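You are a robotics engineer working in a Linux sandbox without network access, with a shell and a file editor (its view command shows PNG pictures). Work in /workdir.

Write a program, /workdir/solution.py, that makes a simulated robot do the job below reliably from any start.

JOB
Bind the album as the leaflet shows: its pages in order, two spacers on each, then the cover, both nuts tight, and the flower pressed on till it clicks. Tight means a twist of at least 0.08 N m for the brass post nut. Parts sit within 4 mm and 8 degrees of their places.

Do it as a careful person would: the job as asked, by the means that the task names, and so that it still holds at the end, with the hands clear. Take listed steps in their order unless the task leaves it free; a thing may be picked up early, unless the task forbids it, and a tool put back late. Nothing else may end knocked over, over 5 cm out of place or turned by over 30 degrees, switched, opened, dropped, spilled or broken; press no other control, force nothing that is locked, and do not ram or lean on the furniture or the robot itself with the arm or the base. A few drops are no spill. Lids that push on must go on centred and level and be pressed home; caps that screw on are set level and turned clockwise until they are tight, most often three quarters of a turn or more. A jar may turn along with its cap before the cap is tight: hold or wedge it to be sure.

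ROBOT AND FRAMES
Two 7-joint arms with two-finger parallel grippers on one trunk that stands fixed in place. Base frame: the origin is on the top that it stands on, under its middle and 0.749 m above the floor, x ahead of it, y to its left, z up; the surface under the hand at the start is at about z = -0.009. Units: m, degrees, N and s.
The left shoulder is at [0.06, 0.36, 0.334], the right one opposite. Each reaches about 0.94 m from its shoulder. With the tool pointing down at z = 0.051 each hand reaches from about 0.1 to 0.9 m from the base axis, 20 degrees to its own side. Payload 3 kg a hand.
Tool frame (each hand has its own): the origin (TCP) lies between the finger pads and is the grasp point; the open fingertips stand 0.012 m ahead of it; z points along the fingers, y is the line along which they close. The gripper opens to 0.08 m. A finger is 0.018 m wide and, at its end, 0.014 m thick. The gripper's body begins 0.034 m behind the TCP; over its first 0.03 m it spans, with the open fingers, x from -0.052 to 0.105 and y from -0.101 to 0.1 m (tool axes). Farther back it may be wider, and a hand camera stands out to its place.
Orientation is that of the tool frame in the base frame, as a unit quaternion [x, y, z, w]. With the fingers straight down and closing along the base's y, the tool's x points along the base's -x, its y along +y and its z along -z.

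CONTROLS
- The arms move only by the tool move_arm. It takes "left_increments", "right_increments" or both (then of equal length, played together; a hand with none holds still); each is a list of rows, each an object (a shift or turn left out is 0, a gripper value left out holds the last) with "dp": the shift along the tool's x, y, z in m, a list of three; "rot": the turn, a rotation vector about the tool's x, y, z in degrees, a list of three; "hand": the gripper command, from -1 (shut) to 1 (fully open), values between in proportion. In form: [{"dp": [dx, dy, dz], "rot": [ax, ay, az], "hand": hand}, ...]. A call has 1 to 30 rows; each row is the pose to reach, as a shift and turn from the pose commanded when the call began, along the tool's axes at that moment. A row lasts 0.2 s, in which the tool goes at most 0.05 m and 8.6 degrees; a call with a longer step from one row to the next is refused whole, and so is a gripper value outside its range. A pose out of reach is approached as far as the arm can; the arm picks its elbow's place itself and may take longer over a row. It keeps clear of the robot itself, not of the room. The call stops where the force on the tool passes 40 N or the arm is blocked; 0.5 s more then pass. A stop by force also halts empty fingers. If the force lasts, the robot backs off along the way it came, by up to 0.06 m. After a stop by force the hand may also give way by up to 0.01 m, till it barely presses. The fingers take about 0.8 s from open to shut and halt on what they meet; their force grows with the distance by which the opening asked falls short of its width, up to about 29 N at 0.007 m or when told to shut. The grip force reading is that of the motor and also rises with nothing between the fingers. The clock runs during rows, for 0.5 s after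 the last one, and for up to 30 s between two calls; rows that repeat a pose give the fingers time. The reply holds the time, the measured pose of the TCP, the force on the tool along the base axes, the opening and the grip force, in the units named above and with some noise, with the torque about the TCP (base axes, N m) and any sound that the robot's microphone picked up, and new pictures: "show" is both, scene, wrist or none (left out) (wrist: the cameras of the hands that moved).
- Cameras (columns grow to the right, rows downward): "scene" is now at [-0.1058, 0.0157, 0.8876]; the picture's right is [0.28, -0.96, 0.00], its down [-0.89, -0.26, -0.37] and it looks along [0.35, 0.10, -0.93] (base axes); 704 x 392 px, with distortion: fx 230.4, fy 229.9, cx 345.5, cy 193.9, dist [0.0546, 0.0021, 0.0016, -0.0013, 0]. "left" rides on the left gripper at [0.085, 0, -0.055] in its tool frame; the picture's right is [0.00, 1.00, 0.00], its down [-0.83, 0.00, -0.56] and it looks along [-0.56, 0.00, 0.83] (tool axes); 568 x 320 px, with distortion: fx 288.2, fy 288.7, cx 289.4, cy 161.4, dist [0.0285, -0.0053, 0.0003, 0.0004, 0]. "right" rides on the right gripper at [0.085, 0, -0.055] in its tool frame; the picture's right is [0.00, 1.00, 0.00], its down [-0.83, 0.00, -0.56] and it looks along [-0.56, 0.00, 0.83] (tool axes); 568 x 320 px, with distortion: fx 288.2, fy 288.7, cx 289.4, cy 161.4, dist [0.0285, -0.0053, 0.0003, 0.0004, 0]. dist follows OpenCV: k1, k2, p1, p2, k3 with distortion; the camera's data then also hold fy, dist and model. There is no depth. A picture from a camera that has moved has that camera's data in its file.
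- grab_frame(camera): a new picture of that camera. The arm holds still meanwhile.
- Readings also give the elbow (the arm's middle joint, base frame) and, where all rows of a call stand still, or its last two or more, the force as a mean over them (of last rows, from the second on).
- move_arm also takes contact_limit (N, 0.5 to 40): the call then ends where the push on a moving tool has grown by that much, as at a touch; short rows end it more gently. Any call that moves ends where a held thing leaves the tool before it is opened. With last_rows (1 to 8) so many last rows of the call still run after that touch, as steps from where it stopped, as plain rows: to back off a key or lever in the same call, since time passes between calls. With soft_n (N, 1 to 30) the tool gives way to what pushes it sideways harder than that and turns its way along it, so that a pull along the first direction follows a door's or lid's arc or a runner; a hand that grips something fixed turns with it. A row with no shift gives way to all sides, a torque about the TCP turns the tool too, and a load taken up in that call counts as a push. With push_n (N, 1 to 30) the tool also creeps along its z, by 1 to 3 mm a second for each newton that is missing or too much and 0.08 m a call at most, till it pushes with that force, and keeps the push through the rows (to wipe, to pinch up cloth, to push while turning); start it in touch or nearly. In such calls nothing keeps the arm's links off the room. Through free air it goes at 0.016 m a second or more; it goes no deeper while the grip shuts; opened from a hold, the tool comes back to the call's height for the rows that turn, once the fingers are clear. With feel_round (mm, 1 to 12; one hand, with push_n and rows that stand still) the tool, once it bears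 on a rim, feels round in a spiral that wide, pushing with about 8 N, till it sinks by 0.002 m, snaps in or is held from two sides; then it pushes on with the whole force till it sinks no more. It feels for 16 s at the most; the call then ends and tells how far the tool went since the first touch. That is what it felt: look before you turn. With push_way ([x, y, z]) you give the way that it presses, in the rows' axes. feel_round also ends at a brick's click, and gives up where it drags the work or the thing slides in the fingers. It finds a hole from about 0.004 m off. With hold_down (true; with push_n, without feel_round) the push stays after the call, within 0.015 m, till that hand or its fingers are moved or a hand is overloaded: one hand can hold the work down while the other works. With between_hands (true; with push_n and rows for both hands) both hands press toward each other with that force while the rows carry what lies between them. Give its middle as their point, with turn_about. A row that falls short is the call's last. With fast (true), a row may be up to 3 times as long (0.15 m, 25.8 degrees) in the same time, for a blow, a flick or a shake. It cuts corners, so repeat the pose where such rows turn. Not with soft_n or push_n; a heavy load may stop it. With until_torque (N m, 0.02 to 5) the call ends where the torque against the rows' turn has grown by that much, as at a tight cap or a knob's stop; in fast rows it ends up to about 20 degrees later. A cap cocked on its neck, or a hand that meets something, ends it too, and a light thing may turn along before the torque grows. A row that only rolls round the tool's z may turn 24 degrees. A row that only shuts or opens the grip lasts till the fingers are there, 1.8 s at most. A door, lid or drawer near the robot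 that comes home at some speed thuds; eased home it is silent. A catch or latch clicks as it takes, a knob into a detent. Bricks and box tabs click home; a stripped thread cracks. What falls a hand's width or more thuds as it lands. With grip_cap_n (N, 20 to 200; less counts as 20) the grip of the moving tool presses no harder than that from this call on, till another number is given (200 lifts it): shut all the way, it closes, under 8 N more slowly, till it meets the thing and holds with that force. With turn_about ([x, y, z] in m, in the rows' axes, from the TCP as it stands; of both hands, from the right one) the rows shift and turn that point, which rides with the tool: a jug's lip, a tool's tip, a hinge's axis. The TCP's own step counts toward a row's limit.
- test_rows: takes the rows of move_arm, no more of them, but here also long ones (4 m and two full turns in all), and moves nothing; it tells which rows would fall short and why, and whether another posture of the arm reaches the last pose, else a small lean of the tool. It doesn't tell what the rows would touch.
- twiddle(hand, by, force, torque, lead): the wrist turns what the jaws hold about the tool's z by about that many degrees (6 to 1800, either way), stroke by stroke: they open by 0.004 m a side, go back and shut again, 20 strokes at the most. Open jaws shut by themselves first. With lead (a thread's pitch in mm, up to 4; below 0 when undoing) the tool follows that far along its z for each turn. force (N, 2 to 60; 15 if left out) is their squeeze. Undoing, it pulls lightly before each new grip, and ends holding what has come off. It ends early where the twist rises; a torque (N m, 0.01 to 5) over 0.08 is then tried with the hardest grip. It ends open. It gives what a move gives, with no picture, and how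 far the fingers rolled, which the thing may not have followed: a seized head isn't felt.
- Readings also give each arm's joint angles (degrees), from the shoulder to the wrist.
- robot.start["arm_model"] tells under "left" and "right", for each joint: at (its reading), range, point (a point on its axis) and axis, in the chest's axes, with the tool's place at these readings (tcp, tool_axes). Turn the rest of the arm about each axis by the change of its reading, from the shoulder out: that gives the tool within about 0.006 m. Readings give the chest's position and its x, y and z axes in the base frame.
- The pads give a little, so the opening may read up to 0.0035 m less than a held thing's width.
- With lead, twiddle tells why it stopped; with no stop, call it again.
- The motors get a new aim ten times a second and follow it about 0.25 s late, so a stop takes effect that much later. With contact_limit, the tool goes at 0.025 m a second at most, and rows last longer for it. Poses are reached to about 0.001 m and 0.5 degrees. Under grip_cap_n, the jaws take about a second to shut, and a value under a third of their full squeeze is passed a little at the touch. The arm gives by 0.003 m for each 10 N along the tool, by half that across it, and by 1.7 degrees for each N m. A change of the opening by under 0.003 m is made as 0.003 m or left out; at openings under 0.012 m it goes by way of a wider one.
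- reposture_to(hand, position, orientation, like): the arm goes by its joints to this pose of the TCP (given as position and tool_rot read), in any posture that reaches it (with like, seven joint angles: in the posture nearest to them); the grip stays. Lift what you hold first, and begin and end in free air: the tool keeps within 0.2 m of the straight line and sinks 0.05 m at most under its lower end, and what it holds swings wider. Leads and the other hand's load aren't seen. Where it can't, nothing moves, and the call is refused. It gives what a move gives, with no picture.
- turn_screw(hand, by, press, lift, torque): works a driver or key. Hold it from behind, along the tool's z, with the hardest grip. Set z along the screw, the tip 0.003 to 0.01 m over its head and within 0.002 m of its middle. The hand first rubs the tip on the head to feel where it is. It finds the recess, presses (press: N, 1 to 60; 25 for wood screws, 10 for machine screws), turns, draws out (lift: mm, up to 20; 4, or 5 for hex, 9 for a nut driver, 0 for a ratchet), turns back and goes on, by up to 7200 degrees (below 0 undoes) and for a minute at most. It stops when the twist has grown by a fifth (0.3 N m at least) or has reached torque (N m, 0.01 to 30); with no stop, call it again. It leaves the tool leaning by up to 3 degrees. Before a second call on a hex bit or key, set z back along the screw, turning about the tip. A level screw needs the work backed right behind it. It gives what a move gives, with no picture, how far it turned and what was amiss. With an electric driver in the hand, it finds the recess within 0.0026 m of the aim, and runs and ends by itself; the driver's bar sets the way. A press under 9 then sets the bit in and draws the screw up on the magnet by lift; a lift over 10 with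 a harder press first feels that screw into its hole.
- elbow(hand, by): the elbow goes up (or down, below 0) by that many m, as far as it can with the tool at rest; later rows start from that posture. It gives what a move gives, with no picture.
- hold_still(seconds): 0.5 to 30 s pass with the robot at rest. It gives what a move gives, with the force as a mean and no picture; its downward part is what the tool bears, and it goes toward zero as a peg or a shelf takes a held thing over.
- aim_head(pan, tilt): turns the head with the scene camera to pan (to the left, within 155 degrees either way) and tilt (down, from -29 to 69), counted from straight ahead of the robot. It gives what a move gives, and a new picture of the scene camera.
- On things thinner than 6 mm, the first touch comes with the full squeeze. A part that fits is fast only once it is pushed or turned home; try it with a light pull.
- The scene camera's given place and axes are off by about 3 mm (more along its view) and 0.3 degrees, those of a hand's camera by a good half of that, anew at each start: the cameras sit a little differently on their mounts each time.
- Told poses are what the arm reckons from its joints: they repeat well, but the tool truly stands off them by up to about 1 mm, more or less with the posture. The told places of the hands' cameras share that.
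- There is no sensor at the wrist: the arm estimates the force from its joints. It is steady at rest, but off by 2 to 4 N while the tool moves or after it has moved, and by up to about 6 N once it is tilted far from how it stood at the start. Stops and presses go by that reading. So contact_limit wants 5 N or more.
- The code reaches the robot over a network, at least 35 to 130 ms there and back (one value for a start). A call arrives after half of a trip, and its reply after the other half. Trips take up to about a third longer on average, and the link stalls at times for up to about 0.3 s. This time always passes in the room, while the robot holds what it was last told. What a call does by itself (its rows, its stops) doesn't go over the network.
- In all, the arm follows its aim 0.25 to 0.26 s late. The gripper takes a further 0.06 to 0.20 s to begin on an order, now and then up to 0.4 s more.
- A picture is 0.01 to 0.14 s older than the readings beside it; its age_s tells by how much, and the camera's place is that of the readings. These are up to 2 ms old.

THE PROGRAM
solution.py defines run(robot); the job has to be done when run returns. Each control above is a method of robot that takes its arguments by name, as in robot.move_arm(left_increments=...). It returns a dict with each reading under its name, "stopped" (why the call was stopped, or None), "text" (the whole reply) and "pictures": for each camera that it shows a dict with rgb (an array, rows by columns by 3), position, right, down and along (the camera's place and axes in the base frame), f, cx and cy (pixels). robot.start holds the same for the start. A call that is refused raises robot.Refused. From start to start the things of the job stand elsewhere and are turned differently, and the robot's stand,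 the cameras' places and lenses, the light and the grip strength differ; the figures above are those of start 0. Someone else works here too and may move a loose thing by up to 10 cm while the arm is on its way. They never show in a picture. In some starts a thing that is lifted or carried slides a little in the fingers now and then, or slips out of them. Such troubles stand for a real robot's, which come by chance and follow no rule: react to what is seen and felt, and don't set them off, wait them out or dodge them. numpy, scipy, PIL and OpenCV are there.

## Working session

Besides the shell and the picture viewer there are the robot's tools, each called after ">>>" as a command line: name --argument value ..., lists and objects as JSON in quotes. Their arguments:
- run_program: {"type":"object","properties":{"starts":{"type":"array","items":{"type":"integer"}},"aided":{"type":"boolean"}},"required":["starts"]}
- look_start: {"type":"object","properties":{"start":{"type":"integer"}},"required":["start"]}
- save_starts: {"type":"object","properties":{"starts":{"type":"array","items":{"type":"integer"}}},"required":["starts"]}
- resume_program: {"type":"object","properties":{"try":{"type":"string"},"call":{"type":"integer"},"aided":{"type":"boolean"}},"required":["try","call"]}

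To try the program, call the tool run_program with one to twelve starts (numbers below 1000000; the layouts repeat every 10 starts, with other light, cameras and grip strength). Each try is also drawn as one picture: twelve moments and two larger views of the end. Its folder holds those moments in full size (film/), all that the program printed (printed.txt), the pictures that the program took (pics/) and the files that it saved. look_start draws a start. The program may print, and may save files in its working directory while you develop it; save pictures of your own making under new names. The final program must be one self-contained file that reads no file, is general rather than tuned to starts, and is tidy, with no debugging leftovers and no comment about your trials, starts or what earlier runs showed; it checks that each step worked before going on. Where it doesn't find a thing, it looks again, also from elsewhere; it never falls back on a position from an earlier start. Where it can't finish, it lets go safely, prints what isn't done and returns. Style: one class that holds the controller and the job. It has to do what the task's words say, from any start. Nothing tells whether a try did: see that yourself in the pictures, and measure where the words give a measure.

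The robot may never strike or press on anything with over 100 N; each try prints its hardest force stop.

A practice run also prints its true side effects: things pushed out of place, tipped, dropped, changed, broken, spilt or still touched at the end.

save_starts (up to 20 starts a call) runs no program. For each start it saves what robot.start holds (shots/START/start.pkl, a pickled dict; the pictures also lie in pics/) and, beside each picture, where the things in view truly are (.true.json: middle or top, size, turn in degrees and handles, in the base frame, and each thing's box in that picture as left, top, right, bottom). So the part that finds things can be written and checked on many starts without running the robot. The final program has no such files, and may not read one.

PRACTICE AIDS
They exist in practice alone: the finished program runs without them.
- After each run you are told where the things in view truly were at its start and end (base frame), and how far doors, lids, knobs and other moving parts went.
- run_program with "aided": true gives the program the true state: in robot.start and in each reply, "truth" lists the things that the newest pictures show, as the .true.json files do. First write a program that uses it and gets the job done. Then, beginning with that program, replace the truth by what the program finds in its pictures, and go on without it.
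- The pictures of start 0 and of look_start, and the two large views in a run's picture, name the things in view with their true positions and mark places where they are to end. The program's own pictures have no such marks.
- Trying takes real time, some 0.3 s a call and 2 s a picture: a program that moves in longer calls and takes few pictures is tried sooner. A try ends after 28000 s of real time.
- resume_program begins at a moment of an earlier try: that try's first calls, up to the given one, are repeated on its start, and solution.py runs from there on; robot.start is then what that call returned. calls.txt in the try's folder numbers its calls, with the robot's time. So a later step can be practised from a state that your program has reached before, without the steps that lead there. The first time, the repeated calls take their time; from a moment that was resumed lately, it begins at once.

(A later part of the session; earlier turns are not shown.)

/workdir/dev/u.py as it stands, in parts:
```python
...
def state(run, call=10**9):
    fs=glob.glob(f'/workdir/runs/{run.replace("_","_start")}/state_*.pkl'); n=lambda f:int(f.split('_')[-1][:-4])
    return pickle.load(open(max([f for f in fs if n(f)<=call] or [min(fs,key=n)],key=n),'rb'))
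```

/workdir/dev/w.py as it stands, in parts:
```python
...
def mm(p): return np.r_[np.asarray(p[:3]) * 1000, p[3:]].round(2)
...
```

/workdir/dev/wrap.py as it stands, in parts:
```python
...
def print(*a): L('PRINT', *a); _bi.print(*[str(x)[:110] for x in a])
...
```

```bash
cd /workdir && cat src/f_job.py; cat dev/wrap.py
```

```text
# ---------------------------------------------------------------------------- the job

HOVER = 0.115  # height of the TCP over the table before it goes down to a thing
PARKED = ring_posture('right', -60, 0.36, 0.38)
SURVEY = [(inward, 0.35, 0.36, 8) for inward in (-45, 10, 60)] + [(inward, 0.27, 0.36, 32) for inward in (55, 0, -60)]
LEANS = (0, 15, -15, -25, 28, 38, 46, 53)
# Room that an arm keeps from itself, from the other arm and from the furniture.
WIDE_BERTH, CLOSE_BERTH = np.array([0.055, 0.05, 0.025]), np.array([0.022, 0.03, 0.004])
# Where a hole is tried in turn until it takes its pin.
SEARCH = [rot_z(turn) @ (radius, 0, 0) for radius, step in ((0, 360), (0.0016, 60), (0.003, 36))
          for turn in range(0, 360, step)]
TOUCH = 7  # N
TIGHT = 0.13  # N m


class AlbumBinder:
    """Drives the robot and binds the album. A step that goes wrong raises RuntimeError and is tried again."""

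    def __init__(self, robot):
        self.robot = robot
        self.reading = robot.start
        self.mount_errors = {}
        self.table = 0.0
        self.board = None  # its pose, at the height of the table
        self.pile = BOARD_FACE  # height of the album so far, up to the top of the last sheet's handle
        self.room = list(MAST)
        self.loose = {**dict.fromkeys(SHEETS, 1), 'spacer': 2 * len(PAGES), 'nut': 2, 'flower': 1}
        self.things = []
        self.hold = None
        self.setbacks = 0
        self.dice = np.random.default_rng(0)

    # ------------------------------------------------------------------------ readings and plain moves

    def joints(self, hand):
        return np.array(self.reading[f'{hand}_joint angles'], float)

    def tool(self, hand):
        return (np.array(self.reading[f'{hand}_position'], float),
                Rotation.from_quat(self.reading[f'{hand}_tool_rot']).as_matrix())

    def gap(self, hand):
        return self.reading[f'{hand}_finger_gap']

    def picture(self, camera):
        return self.robot.grab_frame(camera=camera)['pictures'][camera]

    def look(self, hand):
        return make_view(self.picture(hand), self.gap(hand), self.mount_errors[hand])

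    def command(self, control, **arguments):
        """Calls a control of the robot and tells why it stopped early, if it did."""
        self.reading = getattr(self.robot, control)(**arguments)
        stopped = self.reading['stopped']
        if self.hold and ('left the' in (stopped or '') or self.gap(self.hold.hand) < 0.005):
            kind, self.hold = self.hold.kind, None
            raise RuntimeError(f'the {kind} slipped out of the fingers')
        return stopped

    def glide(self, hand, position, axes=None, step=0.025, **options):
        """Moves the tool in a straight line, in rows of about this length."""
        start, start_axes = self.tool(hand)
        shift = (position - start) @ start_axes
        turn = np.zeros(3) if axes is None else turn_between(start_axes, axes)
        count = int(np.clip(np.ceil(max(length(shift) / step, length(turn) / 6)), 1, 30))
        rows = [{'dp': (share * shift).tolist(), 'rot': (share * turn).tolist()}
                for share in np.arange(1, count + 1) / count]
        return self.command('move_arm', **{f'{hand}_increments': rows}, **options)

    def carry(self, pose, **options):
        return self.glide(self.hold.hand, *tool_for(self.hold, pose), **options)

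    def set_gap(self, hand, gap):
        self.command('move_arm', **{f'{hand}_increments': [{'hand': float(2 * gap / FULL_GAP - 1)}]})

    def hover_over(self, position, axes):
        """Where the tool waits above a place: straight up at first, then back along the fingers."""
        rise = self.table + HOVER - position[2]
        return position + up(min(rise, 0.03)) + axes[:, 2] / axes[2, 2] * max(rise - 0.03, 0)

    def rise(self, hand):
        position, axes = self.tool(hand)
        hover = self.hover_over(position, axes)
        if length((hover - position)[:2]) > 0.005:
            self.glide(hand, position + up(0.03), step=0.01)
        if hover[2] > position[2] + 0.005:
            self.glide(hand, hover, step=0.02)

    def let_go(self):
        hold, self.hold = self.hold, None
        self.set_gap(hold.hand, GRIPS[hold.kind][0] + 2 * SIDE_ROOM)
        self.rise(hold.hand)

    # ------------------------------------------------------------------------ ways for the arms

    def solids(self):
        """The furniture, the table and the album as far as it is bound."""
        if self.board is None:
            return self.room
        return (self.room + [block(raised(self.board, -0.1), (3, 3, 0.1))] + self.album())

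    def album(self):
        return ([block(self.board, JIG), block(self.board, (*SIZE['board'][:2], self.pile))]
                + [block(shifted(self.board, hole), (0.006, 0.006, POST_TOP)) for hole in HOLES])

    def spare_room(self, hand, joints, solids, other_joints=PARKED):
        """For each posture, the distance of the arm from itself, from the other arm and from the solids."""
        balls, others = ball_middles(hand, joints), ball_middles(OTHER[hand], other_joints)
        return np.c_[least_gap(balls, LINK <= 2, balls, LINK >= 5), least_gap(balls, LINK >= 3, others, LINK >= 0),
                     (distance_to(solids, balls[:, SWINGING]) - RADIUS[SWINGING]).min(1)]

    def room_on_the_way(self, hand, joints):
        """The same beyond the wide berth, and that of the fingers with what they hold."""
        points = finger_points(self.gap(hand))
        if self.hold and self.hold.hand == hand:
            points = np.vstack([points, on(self.hold.grip, underside(self.hold.kind)) @ tool_axes(0, self.hold.lean)])
        origins, axes = link_frames(hand, joints)
        points = origins[:, 7:] + points @ axes[:, 7].transpose(0, 2, 1)
        free = np.minimum(distance_to(self.solids() + FEET, points), points[..., 2] - self.table - 0.03)
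        spare = self.spare_room(hand, joints, self.solids(), self.joints(OTHER[hand]))
        return np.c_[spare - WIDE_BERTH, free.min(1) - 0.02]

    def route(self, hand, goal):
        """The postures through which an arm gets to the goal, by straight moves of its joints."""
        ends = np.array([self.joints(hand), goal])
        least = np.minimum(0, self.room_on_the_way(hand, ends).min(0)) - 0.004
        nodes = np.vstack([ends, stepping_stones(hand, ends)])
        nodes = nodes[(self.room_on_the_way(hand, nodes) > least).all(1)]
        effort = 40 + length((nodes[:, None] - nodes) * (1, 1, 1, 1, 0.5, 0.5, 0.3))
        effort *= 1 + self.setbacks * self.dice.random(effort.shape)

        def is_free(first, last):
            joints = np.linspace(first, last, 3 + int(np.abs(last - first).max() / 3))
            way = link_frames(hand, joints)[0][:, 7]
            return (length(way - np.linspace(way[0], way[-1], len(way))).max() < 0.17
                    and way[:, 2].min() > min(way[0, 2], way[-1, 2]) - 0.04
                    and (self.room_on_the_way(hand, joints) > least).all())

        queue, reached = [(0, 0, [0])], set()
        while queue:
            _, cost, path = heapq.heappop(queue)
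            if path[-1] in reached or len(path) > 1 and not is_free(*nodes[path[-2:]]):
                continue
            if path[-1] == 1:
                return nodes[path[1:]]
            reached.add(path[-1])
            for node in set(range(len(nodes))) - reached:
                further = cost + effort[path[-1], node]
                heapq.heappush(queue, (further + (node != 1) * effort[node, 1], further, path + [node]))
        raise RuntimeError(f'the {hand} arm has no free way')

    def travel(self, hand, goal):
        """Takes an arm to a posture through free air."""
        if np.abs(goal - self.joints(hand)).max() < 1.5:
            return
        for joints in self.route(hand, goal):
            origins, axes = link_frames(hand, joints)
            stopped = self.command('reposture_to', hand=hand, position=origins[0, 7].tolist(), like=joints.tolist(),
                                   orientation=Rotation.from_matrix(axes[0, 7]).as_quat().tolist())
            if stopped:
                raise RuntimeError(f'the {hand} arm was stopped on its way: {stopped}')

    def park(self, hand):
        self.travel(hand, PARKED)

    def go_to(self, way):
        self.park(OTHER[way.hold.hand])
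        self.travel(way.hold.hand, way.joints)

    def way_to(self, hold, pose, neighbours=None):
        """The posture from which the hand gets down to a thing at this pose, with its cost; None if there is none.

        Without neighbours to keep the fingers clear of, the pose is one on the album."""
        position, axes = tool_for(hold, pose)
        free, solids = 0.02, self.room
        if neighbours is not None:
            fingers = position + finger_points(GRIPS[hold.kind][0] + 2 * SIDE_ROOM) @ axes.T
            free, solids = min(free, distance_to(neighbours, fingers).min()), self.solids()
        if free < 0.002:
            return None
        hover = self.hover_over(position, axes)
        above = postures(hold.hand, hover, axes)[:60]
        above = above[(self.spare_room(hold.hand, above, solids) > WIDE_BERTH).all(1)] if len(above) else above
        below, cost = above, awkwardness(above) + 100 * (0.02 - free)
        for point in (*np.linspace(hover, position + up(0.03), 3)[1:], position - up(TIP_ROOM)):
            if not len(above):
                return None
            below = follow(hold.hand, below, point, axes)
            spare = (self.spare_room(hold.hand, below, solids) - CLOSE_BERTH).min(1)
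            good = (spare > 0) & (joint_room(below) > 1.5)
            above, below, cost = above[good], below[good], (cost + 30 * np.maximum(0.02 - spare, 0))[good]
        if not len(above):
            return None
        return SimpleNamespace(hold=hold, pose=pose, joints=above[cost.argmin()], cost=cost.min())

    def neighbours(self, pose):
        """The solids around a thing that lies at this pose."""
        return self.room + self.album() + [solid for thing in self.things
                                           if 0 < length((thing.pose - pose)[:2]) < 0.2
                                           for solid in blocks_of(thing.kind, thing.pose)]

    def ways_to_take(self, kind, pose, holds):
        neighbours = self.neighbours(pose)
        turns = range(0, 360, GRIPS[kind][1]) if kind in SMALL_PARTS else (0,)
        return [way for hold in holds for turn in turns if (way := self.way_to(hold, turned(pose, turn), neighbours))]

    # ------------------------------------------------------------------------ finding things

    def unfold(self):
        """Takes both hands from where they start up to their parking places."""
        for hand in HANDS:
            x, y, z = self.tool(hand)[0]
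            self.glide(hand, np.array([x, y, max(z, 0.33)]), step=0.04)
            self.glide(hand, np.array([min(x, 0.44), y, 0.36]), step=0.04)
        for hand in sorted(HANDS, key=lambda side: abs(self.joints(side)[0])):
            self.travel(hand, np.r_[0, PARKED[1:]])
            self.park(hand)

    def survey(self):
        """Looks over the table with both hands and lists the loose parts."""
        views = []
        for hand in HANDS:
            self.rise(hand)
            self.park(hand)
        for hand in HANDS:
            self.set_gap(hand, FULL_GAP)
            pictures = []
            for stop in SURVEY:
                self.travel(hand, ring_posture(hand, *stop))
                pictures.append(self.picture(hand))
            self.park(hand)
            self.mount_errors[hand] = mount_error_of(pictures)
            views += [make_view(picture, FULL_GAP, self.mount_errors[hand]) for picture in pictures]
        if self.board is None:
            self.find_workplace(views)
        self.things = []
        kinds = [kind for kind in SHEETS if self.loose[kind]]
        self.keep(thing for thing in merged(one for view in views for one in find_sheets(view, kinds, self.table))
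                  if length((thing.pose - self.board)[:2]) > 0.03)
        sheets = [solid for thing in self.things for solid in blocks_of(thing.kind, thing.pose)]
        parts = merged(one for view in views for one in find_small_parts(view, self.table, self.may_lie_at)
                       if one[2] > 0.7)
        for part in parts:
            part.pose, part.score = agreement(views, part.kind, part.pose)
        self.keep(sorted((part for part in parts if part.score > 0.7),
                         key=lambda part: (distance_to(sheets, part.pose[:3]) < 0.002) - part.score))

    def keep(self, things):
        """Lists the first of these things, as many of each kind as are still loose."""
        for thing in things:
            if sum(other.kind == thing.kind for other in self.things) < self.loose[thing.kind]:
                self.things.append(thing)

    def find_workplace(self, views):
        """Finds the table's height, the board in its jig and the leaflet, and sets the bounds of the work."""
        pages = merged(one for view in views for one in find_sheets(view, PAGES, self.table))
        if not pages:
            raise RuntimeError('no page is in view')
        self.table = np.median([fit(views, page.kind, outline_of(page.kind), page.pose,
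                                    (0.005, 0.005, 0.008, 1, 0))[0][2] for page in pages])
        teal = merged(one for view in views
                      for one in find_sheets(view, ['board'], self.table + BOARD_FACE - SIZE['board'][2]))
        covers = [one[1] for view in views for one in find_sheets(view, ['cover'], self.table) if one[2] > 0.6]
        boards = [thing.pose for thing in teal if all(length((thing.pose - cover)[:2]) > 0.05 for cover in covers)]
        if not boards:
            raise RuntimeError('the back board is not in view')
        board = np.r_[boards[0][:2], self.table, wrap(boards[0][3] + 90, 180) - 90, 0]
        self.command('aim_head', pan=0, tilt=66)
        leaflet, _ = fit([make_view(self.reading['pictures']['scene'])], 'leaflet', leaflet_outline(),
                         shifted(board, (0, 0.25, 0)), (0.02, 0.05, 0, 3, 0))
        leaflet, steps = fit(views, 'leaflet', leaflet_outline(), leaflet, (0.006, 0.006, 0, 1, 0))
        if np.mean(steps[~np.isnan(steps)] > 0.1) < 0.5:
            raise RuntimeError('the leaflet is not in view')
        self.board, self.room = board, MAST + surroundings(board, leaflet)

    def may_lie_at(self, point):
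        return point[0] > -0.1 and distance_to(self.room + FEET + self.album(), point + up(0.004)) > 0

    def confirm(self, hand, kind, pose, doubt):
        """Where exactly a thing lies that should be near this pose."""
        pose, score = judge(self.look(hand), kind, pose, doubt)
        if score < 0.6:
            raise RuntimeError(f'the {kind} is no longer where it was')
        return pose

    def measure_posts(self, view):
        """Sets the board's pose by the tips of its posts, as this hand sees them."""
< truncated lines 288-293 >
..., (0.002, 0.002, 0.001, 1, 0))
        if support(steps, 0.1) < 0.6:
            raise RuntimeError('the posts are not in view')
        self.board = shifted(pose, -middle)

    def visit_posts(self, hand):
        """Takes the empty hand to a place with a good view of the posts."""
        above = on(self.board, HOLES.mean(0) + up(HOVER))
        found = np.vstack([postures(hand, above + rot_z(yaw) @ (0.035, 0, 0), tool_axes(yaw, lean))[:20]
                           for yaw in self.board[3] + np.array([0, 180]) for lean in (0, 10)])
        found = found[(self.spare_room(hand, found, self.solids()) > WIDE_BERTH).all(1)]
        self.park(OTHER[hand])
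        self.travel(hand, found[awkwardness(found).argmin()])

    def examine(self, view):
        """Measures how the thing sits in the fingers; tells how far it has moved there since the last time."""
        hold = self.hold
        turn = tool_axes(0, hold.lean) @ view.tool_axes.T
        local = SimpleNamespace(**{**vars(view), 'position': turn @ (view.position - view.tcp), 'axes': view.axes @ turn.T})
        spread = (0.001, 0.001, 0.001, 2, 2) if hold.kind in SHEETS else (0.001, 0.0005, 0, 2 * (hold.kind == 'flower'), 0)
        grip, steps = fit([local], hold.kind, outline_of(hold.kind), hold.grip, spread)
        moved = length(on(grip, underside(hold.kind)) - on(hold.grip, underside(hold.kind))).max()
        hold.grip = grip
        return moved

    # ------------------------------------------------------------------------ fetching things

    def pick(self, way):
        hold, pose = way.hold, way.pose
        hand, width = hold.hand, GRIPS[hold.kind][0]
        self.go_to(way)
        self.things = [thing for thing in self.things if length((thing.pose - pose)[:2]) > 0]
        self.set_gap(hand, width + 2 * SIDE_ROOM)
        pose = self.confirm(hand, hold.kind, pose, 0.003)
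        self.glide(hand, *tool_for(hold, raised(pose, 0.03)))
        pose = self.confirm(hand, hold.kind, pose, 0.001)
        position, axes = tool_for(hold, pose)
        if self.glide(hand, position + up(0.003), axes, step=0.004, contact_limit=TOUCH + 2):
            raise RuntimeError(f'the fingers met something above the {hold.kind}')
        self.glide(hand, position - up(0.008), axes, step=0.001, contact_limit=TOUCH)
        ground = self.tool(hand)[0][2]
        position[2] = ground + TIP_ROOM
        for _ in range(3):
            if length(position - self.tool(hand)[0]) > 0.0005:
                self.glide(hand, position, axes)
        self.set_gap(hand, 0)
        if abs(self.gap(hand) - width + 0.001) > 0.003:
            self.set_gap(hand, width + 2 * SIDE_ROOM)
            raise RuntimeError(f'the fingers did not get the {hold.kind}')
        self.hold = make_hold(hand, hold.kind, hold.turn, hold.lean)
        self.hold.grip[2] += position[2] - self.tool(hand)[0][2]
        self.examine(self.look(hand))
        self.rise(hand)

    def set_down(self, wanted):
        """Lays the held thing on a free place from which it can be taken with one of the wanted holds."""
        hold = self.hold
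        yaws = range(0, 360, 30) if hold.kind in SHEETS else (0,)
        poses = np.array([(x, self.board[1] + y, self.table, yaw, 0) for x in np.arange(0.1, 0.62, 0.025)
                          for y in np.arange(-0.45, 0.46, 0.025) for yaw in yaws])
        solids = self.room + FEET + [block(self.board, np.add(JIG, 0.06))]
        solids += [one for thing in self.things for one in blocks_of(thing.kind, thing.pose)]
        free = distance_to(solids, poses[:, None, :3] + underside(hold.kind) @ axes_of(poses).transpose(0, 2, 1)).min(1)
        reach = np.min([np.abs(length(poses[:, :2] - (MIRROR[one.hand] @ FOOT)[:2]) - 0.45) for one in wanted], 0)
        cost = (length(poses[:, :3] - self.tool(hold.hand)[0]) - 8 * np.minimum(free, 0.045)
                + 8 * np.maximum(reach - 0.1, 0))
        for pose in poses[free > 0.015][np.argsort(cost[free > 0.015])][:300]:
            ways = [way for way in self.ways_to_take(hold.kind, pose, [hold]) if way.cost < 2]
            if ways and any(way.cost < 1.5 for way in self.ways_to_take(hold.kind, pose, wanted)):
                break
        else:
            raise RuntimeError(f'there is no free place for the {hold.kind}')
        way = min(ways, key=self.effort)
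        self.go_to(way)
        self.carry(raised(way.pose, 0.03))
        self.carry(raised(way.pose, 0.003), step=0.004, contact_limit=TOUCH + 2)
        self.carry(raised(way.pose, -0.003), step=0.001, contact_limit=TOUCH)
        self.let_go()
        self.things.append(SimpleNamespace(kind=hold.kind, pose=way.pose, score=np.inf))

    def effort(self, way):
        hand = way.hold.hand
        return way.cost + np.abs(way.joints - self.joints(hand)).max() / 300 + self.setbacks * self.dice.random()

    def choose(self, kind, poses, wanted=()):
        """The best way to take one of these things, if any: with a wanted hold, unless another is much easier."""
        options = [(self.effort(way), way) for pose in poses for way in self.ways_to_take(kind, pose, wanted)]
        turns = range(0, 360, GRIPS[kind][1]) if kind in SHEETS else (0,)
        for lean in LEANS:
            detour = 2.5 + abs(lean) / 40
            if all(effort > detour for effort, _ in options):
                holds = [make_hold(hand, kind, turn, lean) for hand in HANDS for turn in turns]
                options += [(self.effort(way) + detour, way) for pose in poses
                            for way in self.ways_to_take(kind, pose, holds)]
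        return min(options, key=lambda option: option[0])[1] if options else None

    def clear_album(self):
        """Moves aside the parts that the growing album would put out of reach."""
        for thing in [thing for thing in self.things if length((thing.pose - self.board)[:2]) < 0.2]:
            pile, self.pile = self.pile, FULL_PILE
            hemmed_in = not self.choose(thing.kind, [thing.pose])
            self.pile = pile
            if hemmed_in and (way := self.choose(thing.kind, [thing.pose])):
                self.pick(way)
                self.set_down([make_hold(hand, thing.kind) for hand in HANDS])

    def fetch(self, kind, seats, before=None):
        """Gets a thing of this kind into a hand and brings it over one of the seats, which is returned.

        A thing that can't be taken as it must be held is first laid down elsewhere."""
        deliveries = {}
        for hand, turn in itertools.product(HANDS, (0, 180) if kind in SHEETS else (0,)):
            ways = [way for seat in seats if (way := self.way_to(make_hold(hand, kind, turn), seat))]
            if ways:
                deliveries[hand, turn] = min(ways, key=lambda way: way.cost)
        if not deliveries:
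            raise RuntimeError(f'no arm reaches the place for the {kind}')
        easiest = min(way.cost for way in deliveries.values())
        wanted = [way.hold for way in deliveries.values() if way.cost < easiest + 1.5]
        for _ in range(3):
            way = self.choose(kind, [thing.pose for thing in self.things if thing.kind == kind], wanted)
            if not way:
                raise RuntimeError(f'no {kind} is within reach')
            if any(way.hold is hold for hold in wanted):
                if before:
                    before(way.hold.hand)
                self.pick(way)
                delivery = deliveries[way.hold.hand, way.hold.turn]
                self.go_to(delivery)
                return delivery.pose
            self.pick(way)
            self.set_down(wanted)
        raise RuntimeError(f'the {kind} can not be held as it must be')

    # ------------------------------------------------------------------------ binding

    def line_up(self, pose):
        """Brings the held thing to just above a pose, in steps that each correct the last."""
        for height in (0.012, 0.007, 0.003):
            self.carry(raised(pose, height), step=0.008)

    def thread(self, seat):
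        """Lowers the held sheet or spacer over the posts and lets it go."""
        hold = self.hold
        top = np.r_[seat[:2], self.board[2] + POST_TOP, seat[3:]]
        for miss in SEARCH:
            aim = shifted(top, miss)
            self.line_up(aim)
            self.carry(raised(aim, -0.006), step=0.001, contact_limit=TOUCH)
            if hold.kind in SHEETS:
                self.examine(self.look(hold.hand))
            position, axes = self.tool(hold.hand)
            hole = on(hold.grip, HOLES.mean(0) * (hold.kind in SHEETS))
            if (position + axes @ tool_axes(0).T @ hole)[2] < top[2] - 0.003:
                break
            self.glide(hold.hand, position + up(0.012))
        else:
            raise RuntimeError(f'the {hold.kind} does not go over the post')
        lowest = max(tool_for(hold, seat)[0][2], top[2] - (0.038 if hold.kind in SHEETS else PALM - 0.003))
        self.glide(hold.hand, np.r_[position[:2], lowest], step=0.004, contact_limit=2 * TOUCH)
        self.let_go()
        self.loose[hold.kind] -= 1
        return judge(self.look(hold.hand), hold.kind, seat)

    def add_sheet(self, kind):
        def measure(hand):
            self.visit_posts(hand)
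            self.measure_posts(self.look(hand))

        self.fetch(kind, [raised(self.board, self.pile)], measure)
        self.examine(self.look(self.hold.hand))
        self.thread(raised(self.board, self.pile))
        self.pile += SIZE[kind][2] + HANDLE_HEIGHT

    def seats_on_post(self, hole, height):
        return [turned(shifted(self.board, hole + up(height)), side + turn) for side in (0, 180) for turn in (0, -25, 25)]

    def add_spacer(self, hole):
        height = self.pile - SIZE['spacer'][2]
        seat = self.fetch('spacer', self.seats_on_post(hole, height))
        view = self.look(self.hold.hand)
        self.examine(view)
        self.measure_posts(view)
        self.thread(np.r_[on(self.board, hole + up(height)), seat[3:]])

    def steps(self):
        for page in PAGES:
            yield f'the {page} page', self.add_sheet, page
            for hole, post in zip(HOLES, ('far', 'near')):
                yield f'the {post} spacer on the {page} page', self.add_spacer, hole
        yield 'the cover', self.add_sheet, 'cover'

    def recover(self):
        if self.hold:
            self.rise(self.hold.hand)
            self.set_down([make_hold(self.hold.hand, self.hold.kind, self.hold.turn)])
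        self.survey()

    def bind(self):
        self.unfold()
        self.survey()
        self.clear_album()
        for name, step, argument in self.steps():
            for self.setbacks in range(3):
                try:
                    if self.setbacks:
                        self.recover()
                    step(argument)
                    break
                except (RuntimeError, self.robot.Refused) as trouble:
                    print(f'{name}: {trouble}')
            else:
                print(f'Not done: {name}')
                break
        for hand in HANDS:
            self.rise(hand)
            self.park(hand)


def run(robot):
    AlbumBinder(robot).bind()


# ======================= dev only
import time as _time, traceback as _tb, pickle as _pk, builtins as _bi
_log = open('log.txt', 'w')
np.set_printoptions(suppress=True, linewidth=220, precision=4, legacy='1.25')
def L(*a): _bi.print(*a, file=_log, flush=True)
def print(*a): L('PRINT', *a); _bi.print(*[str(x)[:110] for x in a])
def mm(p): return np.r_[np.asarray(p[:3]) * 1000, p[3:]].round(2)
_fit, _judge = fit, judge
_verbose = [False]
def fit(views, kind, outline, pose, spread):
    p, s = _fit(views, kind, outline, pose, spread)
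    if _verbose[0]: L('   fit', kind, mm(p), 'd', mm(p - pose), 'sup %.2f vis %.2f med %.2f' % (support(s, .1), np.isfinite(s).mean(), np.nanmedian(s) if np.isfinite(s).any() else 0))
    return p, s
def judge(*a, **k):
    r = _judge(*a, **k)
    if _verbose[0]: L('   judge', a[1], '%.2f' % r[1])
    return r
class Spy:
    def __init__(s, robot): s.r = robot; s.n = 0; s.start = robot.start; s.Refused = robot.Refused
    def __getattr__(s, name):
        def call(**k):
            s.n += 1
            h = k.get('hand') or k.get('camera') or ('left' if 'left_increments' in k else 'right')
            try: r = getattr(s.r, name)(**k)
            except s.Refused as e: L(f'  #{s.n} REFUSED', name, h, e); raise
            if name in ('grab_frame', 'test_rows'): L(f'  #{s.n}', name, h); return r
            ex = {a: b for a, b in k.items() if a not in ('hand', 'position', 'orientation', 'like') and 'increments' not in a}
            rows = k.get(h + '_increments')
            if rows: ex['n'] = len(rows); ex.update({a: (np.array(b) * (1000 if a == 'dp' else 1)).round(1).tolist() for a, b in rows[-1].items()})
            other = [l for l in r['text'].split('\n') if not l.startswith(('time', 'left_', 'right_', 'chest', 'head', 'left joints', 'right joints'))]
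            L(f'  #{s.n}', name, h, ex, 't', r['time'], (np.array(r[h + '_position']) * 1000).round(1), 'F', r[h + '_force'], 'T', r[h + '_wrist_torque'][2], 'gap', r[h + '_finger_gap'], 'q', np.round(r[h + '_joint angles']).astype(int), ('TEXT ' + ' | '.join(other)) if other else '', ('STOP ' + r['stopped']) if r['stopped'] else '')
            return r
        return call
class Dev(AlbumBinder):
    def survey(s):
        _verbose[0] = False; t = _time.process_time(); AlbumBinder.survey(s); _verbose[0] = True
        L('SURVEY cpu %.1f' % (_time.process_time() - t), 'table', s.table, 'board', mm(s.board), {h: mm(e) for h, e in s.mount_errors.items()})
        for t in s.things: L('    thing', t.kind, mm(t.pose), '%.2f' % t.score)
    def save(s):
        _pk.dump({k: v for k, v in vars(s).items() if k not in ('robot', 'reading')}, open(f'state_{s.robot.n}.pkl', 'wb'))
def _trace(name):
    f = getattr(Dev, name)
    def g(s, *a, **k):
        def show(x):
            if hasattr(x, 'joints'): return f'{x.hold.hand} {x.hold.kind} turn {x.hold.turn} lean {x.hold.lean} {mm(x.pose)} cost {x.cost:.2f}'
            return mm(x) if isinstance(x, np.ndarray) else x if isinstance(x, (str, float, int)) else ''
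        L(name.upper(), *[show(x) for x in a], f'[call {s.robot.n} t {s.reading["time"]} cpu {_time.process_time():.0f}]')
        if name.startswith('add_'): s.save()
        r = f(s, *a, **k)
        if isinstance(r, (float, bool, np.bool_)): L('  ', name, '->', r)
        return r
    setattr(Dev, name, g)
for _n in dir(Dev):
    if _n.startswith(('add_', 'is_')) or _n in ('pick', 'set_down', 'thread', 'recover', 'examine', 'measure_posts', 'let_go', 'tighten', 'press', 'turn_over'): _trace(_n)
def run(robot):
    d = Dev(Spy(robot))
    try:
        if 'experiment' in globals(): _verbose[0] = True; experiment(d)
        else: d.bind()
    except Exception: L(_tb.format_exc()); _bi.print(_tb.format_exc()[-300:])
    L('END', d.reading['time'], _time.process_time())
```

```bash
cd /workdir && sed -n 283,300p src/f_job.py; cat lg pp; cat dev/w.py dev/w1.py; cat dev/u.py
```

```text
            raise RuntimeError(f'the {kind} is no longer where it was')
        return pose

    def measure_posts(self, view):
        """Sets the board's pose by the tips of its posts, as this hand sees them."""
        middle = HOLES.mean(0) + up(POST_TOP)
        rough = shifted(self.board, middle)
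        height = min(0.03, POST_TOP - self.pile - 0.001)
        outline = np.vstack([pin_outline(height, heading(on(self.board, hole) - view.position) - rough[3])
                             + np.r_[0, hole[1], np.zeros(5)] for hole in HOLES])
        pose, steps = fit([view], 'post', outline, rough, (0.002, 0.002, 0.001, 1, 0))
        if support(steps, 0.1) < 0.6:
            raise RuntimeError('the posts are not in view')
        self.board = shifted(pose, -middle)

    def visit_posts(self, hand):
        """Takes the empty hand to a place with a good view of the posts."""
        above = on(self.board, HOLES.mean(0) + up(HOVER))
#!/bin/bash
# lg run fromcall tocall
awk -v a=$2 -v b=$3 '/^  #/{n=substr($1,2)+0} n>=a&&n<=b' /workdir/runs/${1/_/_start}/log.txt | sed "s/'//g; s/move_arm //; s/contact_limit/cl/; s/reposture_to/rep/; s/TEXT stopped.*STOP/STOP/; s/, rot: \[-\?0\.[0-9], -\?0\.[0-9], -\?0\.[0-9]\]//; s/  */ /g; s/(.... \?. \?hand): //" | cut -c1-${W:-200}
#!/usr/bin/env python3
# pp run n1 n2 ... : grid of the program's pictures -> v/a.png
import sys,glob,cv2,numpy as np,os
sys.path.insert(0,'/workdir/dev'); from u import grid,picpath
ims=[]; run=None
for a in sys.argv[1:]:
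    if '_' in a: run=a; continue
    f=picpath(run,int(a))
    im=cv2.imread(f); im=(255*(im/255.)**.8).astype(np.uint8); cv2.putText(im,f'{run} {a}',(4,16),0,.55,(255,255,255),2); ims.append(im)
cols=int(os.environ.get('C',min(3,len(ims)))); grid(ims,cols,'a',float(os.environ.get('S',0.75)))
import sys,time,glob,re,pickle
exec(''.join(open(f).read() for f in sorted(glob.glob('/workdir/src/[a-f]_*.py'))))
from u import picpath,gap_at,state,loadpic,bgr,grid
np.set_printoptions(suppress=True,linewidth=220,precision=3,legacy='1.25')
def mm(p): return np.r_[np.asarray(p[:3]) * 1000, p[3:]].round(2)
def getview(run,call):
    pic=loadpic(picpath(run,call)); h,g=gap_at(run,call); v=make_view(pic,g,state(run,call)['mount_errors'][h]); v.pic=pic; v.hand=h; return v
def logged(run,what):
    out=[];n=0
    for l in open(f'/workdir/runs/{run.replace("_","_start")}/log.txt'):
        if m:=re.match(r'  #(\d+)',l): n=int(m.group(1))
        if l.startswith('   fit '+what):
            p=np.array(re.search(r'\[(.*?)\]',l).group(1).split(),float); p[:3]/=1000; out.append((n,p))
    return out
def crop(v,point,half=28,S=5,pts=(),gamma=.8):
    u,w=project(v,point).round().astype(int); im=cv2.copyMakeBorder(bgr(v.pic),half,half,half,half,0)[w:w+2*half,u:u+2*half]
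    im=cv2.resize((255*(im/255.)**gamma).astype(np.uint8),None,fx=S,fy=S,interpolation=cv2.INTER_CUBIC)
    for P,c in zip(pts,[(0,0,255),(255,255,0),(255,0,255)]):
        for a,b in project(v,P): cv2.circle(im,(int((a-u+half+.5)*S),int((b-w+half+.5)*S)),1,c,-1)
    return im
from w import *
ims=[]
for n,p in logged('010_21','post'):
    if n not in (43,121,188,243,375,428,461,524,608): continue
    v=getview('010_21',n)
    for hole in HOLES:
        o=pin_outline(.009,heading(on(p,hole*(0,1,0))-v.position)-p[3])+np.r_[0,hole[1],np.zeros(5)]
        im=crop(v,on(p,hole*(0,1,0)-up(.003)),22,5,[on(p,o[::2,:3])]); cv2.putText(im,str(n),(2,14),0,.5,(255,255,255)); ims.append(im)
grid(ims,6,'a')
import pickle, numpy as np, cv2, json, glob
def ld(run, n):
    return pickle.load(open(glob.glob(f'/workdir/runs/{run}*/{n}.pkl')[0], 'rb'))
def bgr(p): return np.ascontiguousarray(p['rgb'][..., ::-1])
def grid(ims, cols, name, s=1.0):
    ims = [cv2.resize(i, None, fx=s, fy=s, interpolation=cv2.INTER_CUBIC if s > 1 else cv2.INTER_AREA) if s != 1 else i for i in ims]
    ims = [cv2.cvtColor(i, cv2.COLOR_GRAY2BGR) if i.ndim == 2 else i for i in ims]
    H = max(i.shape[0] for i in ims); W = max(i.shape[1] for i in ims)
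    ims = [cv2.copyMakeBorder(i, 0, H - i.shape[0], 0, W - i.shape[1], cv2.BORDER_CONSTANT) for i in ims]
    while len(ims) % cols: ims.append(np.zeros_like(ims[0]))
    cv2.imwrite(f'/workdir/v/{name}.png', np.vstack([np.hstack(ims[i:i + cols]) for i in range(0, len(ims), cols)]))
def proj(p, X):
    X = np.asarray(X, float) - p['position']
    z = X @ p['along']; x = X @ p['right'] / z; y = X @ p['down'] / z
    k1, k2, p1, p2, k3 = p['dist']; r2 = x * x + y * y
    g = 1 + k1 * r2 + k2 * r2 ** 2 + k3 * r2 ** 3
    return np.stack([p['f'] * (x * g + 2 * p1 * x * y + p2 * (r2 + 2 * x * x)) + p['cx'], p['fy'] * (y * g + p1 * (r2 + 2 * y * y) + 2 * p2 * x * y) + p['cy']], -1)
def ray(p, uv):
    K = np.array([[p['f'], 0, p['cx']], [0, p['fy'], p['cy']], [0, 0, 1]])
    q = cv2.undistortPoints(np.array(uv, float).reshape(-1, 1, 2), K, np.array(p['dist'], float)).reshape(-1, 2)
    return q[:, :1] * p['right'] + q[:, 1:] * p['down'] + p['along']
def onz(p, uv, z):
    d = ray(p, uv); return p['position'] + d * ((z - p['position'][2]) / d[:, 2:])
def ortho(p, c, yaw, w, h, res):
    a = np.radians(yaw); ex = np.array([np.cos(a), np.sin(a), 0]); ey = np.array([-np.sin(a), np.cos(a), 0])
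    u = np.arange(-w / 2, w / 2 + 1e-9, res); v = -np.arange(-h / 2, h / 2 + 1e-9, res)
    X = np.array(c) + u[None, :, None] * ex + v[:, None, None] * ey
    m = proj(p, X).astype(np.float32)
    return cv2.remap(bgr(p), m[..., 0], m[..., 1], cv2.INTER_CUBIC)
def loadpic(path):
    d = json.load(open(path[:-4] + '.json'))
    d = {k: (np.array(v) if isinstance(v, list) else v) for k, v in d.items()}
    d['rgb'] = cv2.imread(path)[..., ::-1].copy()
    return d
def picpath(run, call):
    import os,re
    d=f'/workdir/runs/{run.replace("_","_start")}'
    calls=[int(m.group(1)) for l in open(d+'/log.txt') if (m:=re.match(r'  #(\d+) grab_frame',l))]
    fs=sorted([f for f in glob.glob(d+'/pics/*.png') if 'scene' not in f and not os.path.basename(f).startswith('000')],key=lambda f:int(os.path.basename(f).split('_')[0]))
    return fs[len(fs)-len(calls)+calls.index(call)]
def gap_at(run, call):
    import re
    g={}
    for l in open(f'/workdir/runs/{run.replace("_","_start")}/log.txt'):
        m=re.match(r'  #(\d+) (\w+) (left|right)',l)
        if not m: continue
        if int(m.group(1))==call: return m.group(3),g.get(m.group(3),.08)
        k=re.search(r' gap ([0-9.]+)',l)
        if k: g[m.group(3)]=float(k.group(1))
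def state(run, call=10**9):
    fs=glob.glob(f'/workdir/runs/{run.replace("_","_start")}/state_*.pkl'); n=lambda f:int(f.split('_')[-1][:-4])
    return pickle.load(open(max([f for f in fs if n(f)<=call] or [min(fs,key=n)],key=n),'rb'))
```

```bash
cd /workdir && ls runs/010_start21 runs/010_start21/film; cat dev/mock.py; W=230 ./lg 010_21 600 640
```

```text
runs/010_start21:
calls.txt
film
film.png
log.txt
pics
printed.txt
solution.py
state_118.pkl
state_145.pkl
state_170.pkl
state_196.pkl
state_227.pkl
state_256.pkl
state_305.pkl
state_336.pkl
state_388.pkl
state_39.pkl
state_456.pkl
state_487.pkl
state_552.pkl
state_603.pkl
state_70.pkl
state_94.pkl

runs/010_start21/film:
00_0s.png
01_24s.png
02_102s.png
03_134s.png
04_168s.png
05_214s.png
06_304s.png
07_377s.png
08_467s.png
09_577s.png
10_791s.png
11_884s.png
import sys,time,glob,pickle
exec(''.join(open(f).read() for f in sorted(glob.glob('/workdir/src/[a-f]_*.py'))))
import tv
np.set_printoptions(suppress=True,linewidth=220,precision=3,legacy='1.25')
class R:
    class Refused(Exception): pass
    start={}
def judge(view,kind,pose,doubt=0): return pose,1.0
class Mock(AlbumBinder):
    def __init__(s,L,jit=0):
        AlbumBinder.__init__(s,R); s.q={h:PARKED for h in HANDS}; s.g={h:.08 for h in HANDS}; s.n=0; s.nrep=0; s.out=[]
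        T=tv.truth(L); s.board=[p for k,p in T if k=='board'][0].astype(float)
        lf=[p for k,p in T if k=='leaflet']; lf=lf[0] if lf else shifted(s.board,(0,.25,0))
        lf=lf.copy(); lf[3]=wrap(lf[3]+90,90)-90
        s.room=MAST+surroundings(s.board,lf); s.things=[SimpleNamespace(kind=k,pose=p,score=1) for k,p in T if k not in('board','leaflet')]
        s.reading={'text':'click','stopped':None}
    def joints(s,h): return s.q[h]
    def tool(s,h): o,a=link_frames(h,s.q[h]); return o[0,7],a[0,7]
    def gap(s,h): return s.g[h]
    def look(s,h): return None
    def unfold(s): pass
    def survey(s): pass
    def confirm(s,hand,kind,pose,doubt): s.kind=kind; return pose
    def measure_posts(s,v): pass
    def examine(s,v): return 0
    def set_gap(s,h,g): s.g[h]=g or GRIPS[s.kind][0]-.001
    def command(s,c,**k):
        s.nrep+=1; s.q[k['hand']]=np.array(k['like'])
    def glide(s,h,p,axes=None,step=0,**o):
        p0,a0=s.tool(h); axes=a0 if axes is None else axes; p=p.copy(); p[2]=max(p[2],.012)
        for x in np.linspace(p0,p,4)[1:]: s.q[h]=follow(h,s.q[h][None],x,axes)[0]
    def pick(s,way):
        s.out.append(f"{way.hold.kind[:3]}:{way.hold.hand[0]}{way.hold.turn if way.hold.turn else ''}{'/%d'%way.hold.lean if way.hold.lean else ''}({way.cost:.1f})"); AlbumBinder.pick(s,way)
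    def set_down(s,w): s.out.append('>'); AlbumBinder.set_down(s,w)
if __name__=='__main__':
  for L in map(int,sys.argv[1:]):
    t=time.time(); m=Mock(L); m.bind(); print('L',L,'cpu %.0f'%(time.time()-t),'rep',m.nrep,' '.join(m.out),flush=True)
 #600 right {cl: 14, n: 3, dp: [-0.0, -0.0, 10.8]} t 836.3 [319.3 -13.7 56.5] F [-0.8, -2.0, -0.1] T -0.12 gap 0.0148 q [ 53 16 0 149 0 15 -188] 
LET_GO [call 600 t 836.3 cpu 113]
 #601 right {n: 1, hand: -0.4} t 837.3 [319.4 -13.8 56.4] F [-0.8, -2.0, -0.6] T -0.11 gap 0.0258 q [ 53 16 0 149 0 14 -188] 
 #602 right {n: 3, dp: [0.1, 0.0, -48.9]} t 838.5 [319.3 -14.1 105.7] F [0.3, -1.7, 0.1] T -0.31 gap 0.0258 q [ 53 7 0 150 -1 22 -187] 
 #603 grab_frame right
 fit spacer [ 328.66 -13.63 43.56 -119.28 0. ] d [ 7.97 -1.83 0. -0. 0. ] sup 0.53 vis 1.00 med 0.14
 judge spacer 0.00
ADD_SHEET cover [call 603 t 838.5 cpu 113]
 #604 rep right {} t 839.9 [359.2 -83. 146.6] F [-0.9, -1.5, 1.4] T -0.18 gap 0.0258 q [ 46 -3 -4 155 -1 28 -197] 
 #605 rep right {} t 845.3 [ 240.2 -671.8 380.2] F [0.1, -1.1, 2.0] T -0.24 gap 0.0258 q [-58 -36 -2 145 -1 71 1] 
 #606 rep left {} t 848.4 [482.9 205.9 170. ] F [0.7, -0.3, -1.1] T 0.06 gap 0.0331 q [ 14 0 6 147 0 34 -39] 
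 #607 rep left {} t 850.3 [343.9 -49. 107.4] F [0.8, -0.7, -1.0] T 0.09 gap 0.0331 q [ 53 15 2 138 -1 27 -38] 
 #608 grab_frame left
MEASURE_POSTS [call 608 t 850.3 cpu 113]
 fit post [346.35 -13.68 61.18 -93.38 0. ] d [-0.29 -0.12 0.62 0.49 0. ] sup 1.00 vis 1.00 med 0.84
PICK left cover turn 0 lean 0 [ 367.99 -268.66 -9.69 -116.24 0. ] cost 0.00 [call 608 t 850.3 cpu 113]
 #609 rep right {} t 851.4 [ 240.5 -671.8 380.1] F [0.3, -1.2, 1.8] T -0.24 gap 0.0258 q [-58 -36 -2 145 -1 71 1] 
 #610 rep left {} t 853.8 [ 377.5 -293.4 104.9] F [0.5, -0.7, -1.5] T 0.08 gap 0.0331 q [ 63 47 2 82 -2 51 -51] 
 #611 left {n: 1, hand: -0.3} t 855.0 [ 377.6 -293.3 104.8] F [0.6, -0.7, -1.4] T 0.09 gap 0.0281 q [ 63 47 2 82 -2 51 -51] 
 #612 grab_frame left
 fit cover [ 370.83 -267.04 -9.69 -116.52 0. ] d [ 2.83 1.62 0. -0.29 0. ] sup 1.00 vis 0.69 med 0.80
 judge cover 1.00
 #613 left {n: 3, dp: [2.6, 2.2, 68.0]} t 856.4 [ 381.5 -293.1 37.8] F [0.0, -1.7, -0.1] T 0.05 gap 0.0281 q [ 62 54 2 79 -2 46 -52] 
 #614 grab_frame left
 fit cover [ 370.63 -266.33 -9.69 -116.46 0. ] d [-0.19 0.71 0. 0.06 0. ] sup 0.99 vis 0.69 med 0.82
 judge cover 0.99
 #615 left {cl: 9, n: 8, dp: [1.2, -1.7, 28.0]} t 858.8 [ 379.9 -290.1 9.2] F [0.7, -1.8, 0.9] T 0.08 gap 0.0281 q [ 62 58 2 78 -3 45 -51] 
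 #616 left {cl: 7, n: 11, dp: [-0.9, 1.2, 10.4]} t 861.1 [ 380.4 -291.4 6.9] F [0.6, -2.5, 0.9] T 0.09 gap 0.0281 q [ 62 58 2 78 -3 44 -51] STOP stopped in row 8 the force on the tool changed by as much as was asked; the commanded
 #617 left {n: 1, dp: [0.1, 0.1, -1.5]} t 861.9 [ 379.9 -291. 7.8] F [0.4, -1.6, -0.1] T 0.13 gap 0.0281 q [ 62 58 2 79 -3 44 -51] 
 #618 left {n: 1, dp: [-0.0, 0.7, -0.6]} t 862.7 [ 381.1 -291.1 9.2] F [0.6, -1.8, -0.2] T 0.06 gap 0.0281 q [ 62 58 2 78 -3 44 -51] 
 #619 left {n: 1, dp: [-0.5, -0.4, 0.8]} t 863.5 [ 381. -291. 7.9] F [0.7, -2.2, -0.1] T 0.06 gap 0.0281 q [ 62 58 2 78 -3 44 -51] 
 #620 left {n: 1, hand: -1.0} t 864.7 [ 381.1 -291.1 8. ] F [0.6, -2.1, 0.0] T 0.05 gap 0.0171 q [ 62 58 2 78 -3 44 -51] 
 #621 grab_frame left
EXAMINE [call 621 t 864.7 cpu 114]
 fit cover [-16.73 -20.04 -16.81 -0.13 -0.11] d [ 1.27 -0.04 -0.71 -0.13 -0.11] sup 0.96 vis 0.55 med 0.77
 examine -> 0.0016022189986808363
 #622 left {n: 5, dp: [0.1, -0.0, -97.3]} t 866.5 [ 380.3 -290.8 104.3] F [0.1, -1.4, -0.9] T 0.07 gap 0.0171 q [ 61 47 3 82 -3 51 -51] 
 #623 rep right {} t 867.4 [ 240.5 -671.8 380.1] F [0.2, -1.3, 1.9] T -0.24 gap 0.0258 q [-58 -36 -2 145 -1 71 1] 
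 #624 rep left {} t 869.6 [362. -84.6 105.4] F [0.8, -1.1, -1.1] T 0.03 gap 0.0171 q [ 56 20 0 130 0 30 -38] 
 #625 grab_frame left
EXAMINE [call 625 t 869.6 cpu 114]
 fit cover [-16.56 -20.53 -17.69 -0.83 0.57] d [ 0.18 -0.49 -0.89 -0.7 0.68] sup 0.84 vis 0.58 med 0.78
 examine -> 0.002213419389770419
THREAD [343.28 -65.59 52.18 -93.38 0. ] [call 625 t 869.6 cpu 114]
 #626 left {n: 2, dp: [1.8, 0.9, 14.4], rot: [0.1, -0.5, -1.3]} t 870.7 [363. -82.9 90.6] F [0.2, -1.3, -0.6] T 0.16 gap 0.0171 q [ 55 22 0 130 0 27 -37] 
 #627 left {n: 1, dp: [0.1, 0.0, 4.6]} t 871.5 [363. -82.9 86.8] F [0.7, -1.3, -0.5] T 0.06 gap 0.0171 q [ 55 22 0 130 0 27 -37] 
 #628 left {n: 1, dp: [0.1, 0.0, 4.8]} t 872.3 [363.1 -82.9 81.5] F [0.3, -0.9, -0.6] T 0.07 gap 0.0171 q [ 55 23 1 130 1 27 -38] 
 #629 left {cl: 7, n: 9, dp: [0.1, 0.0, 8.5]} t 874.8 [362.9 -82.9 73. ] F [1.1, -0.6, -0.8] T 0.14 gap 0.0171 q [ 55 24 1 130 1 26 -38] 
 #630 grab_frame left
EXAMINE [call 630 t 874.8 cpu 114]
 fit cover [-16.87 -20.27 -17.33 -0.3 0.12] d [-0.31 0.25 0.36 0.53 -0.45] sup 0.92 vis 0.55 med 0.82
 examine -> 0.0014190861147432585
 #631 left {cl: 14, n: 1, dp: [0.0, 0.0, 3.5]} t 875.7 [363. -83. 70.5] F [1.0, -0.4, 1.6] T 0.16 gap 0.0171 q [ 55 25 0 130 1 26 -38] 
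LET_GO [call 631 t 875.7 cpu 114]
 #632 left {n: 1, hand: -0.3} t 876.7 [363. -82.9 69.2] F [1.2, -0.8, 0.1] T 0.19 gap 0.0281 q [ 55 25 0 130 1 26 -38] 
 #633 left {n: 2, dp: [-0.2, -0.2, -36.1]} t 877.8 [362.8 -82.6 105. ] F [-0.1, -0.7, -1.5] T 0.05 gap 0.0281 q [ 55 20 1 130 0 30 -37] 
 #634 grab_frame left
 fit cover [343.46 -65.46 52.18 -93.27 0. ] d [0.18 0.13 0. 0.12 0. ] sup 0.60 vis 0.72 med 0.61
 judge cover 0.60
 #635 rep left {} t 880.9 [482. 514.5 340.4] F [0.1, -0.8, -0.8] T -0.05 gap 0.0281 q [-20 -17 0 136 0 61 0] 
 #636 rep left {} t 882.9 [239.8 671.4 379.9] F [1.1, -1.2, -0.1] T 0.15 gap 0.0281 q [-59 -36 -1 145 -1 70 1] 
 #637 rep right {} t 883.8 [ 240.6 -671.7 380.1] F [0.9, -1.5, 2.1] T -0.24 gap 0.0258 q [-58 -36 -2 145 -1 71 1] 
END 883.8 114.053337151
```

View /workdir/runs/010_start21/film.png

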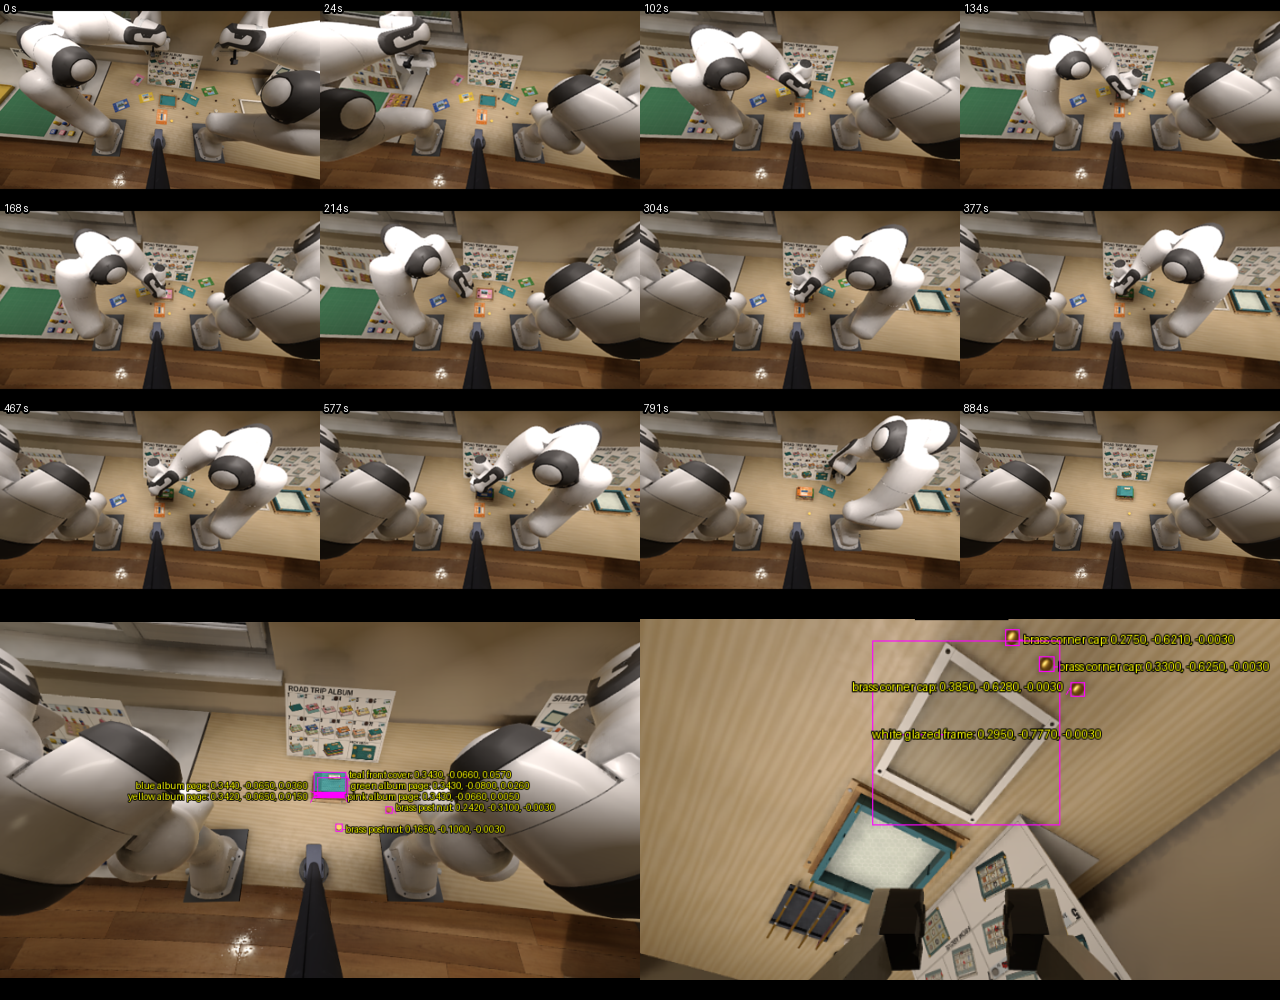

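```bash
cd /workdir && C=2 S=1 ./pp 010_21 608 625 630 634; python - <<'E'
import sys; sys.path.insert(0,'dev')
from w import *
s=state('010_21')
for t in s['things']: print(t.kind,mm(t.pose))
print(mm(s['board']),s['table'],s['pile'])
E
```

```text
cover [ 367.99 -268.66   -9.69 -116.24    0.  ]
nut [ 239.18 -311.16   -9.69    0.      0.  ]
nut [ 163.1  -100.93   -9.69    0.      0.  ]
flower [ 269.33 -463.81   -9.69  -15.91    0.  ]
[343.12 -65.44  -7.44 -93.88   0.  ] -0.009687014093727494 0.059000000000000004
```

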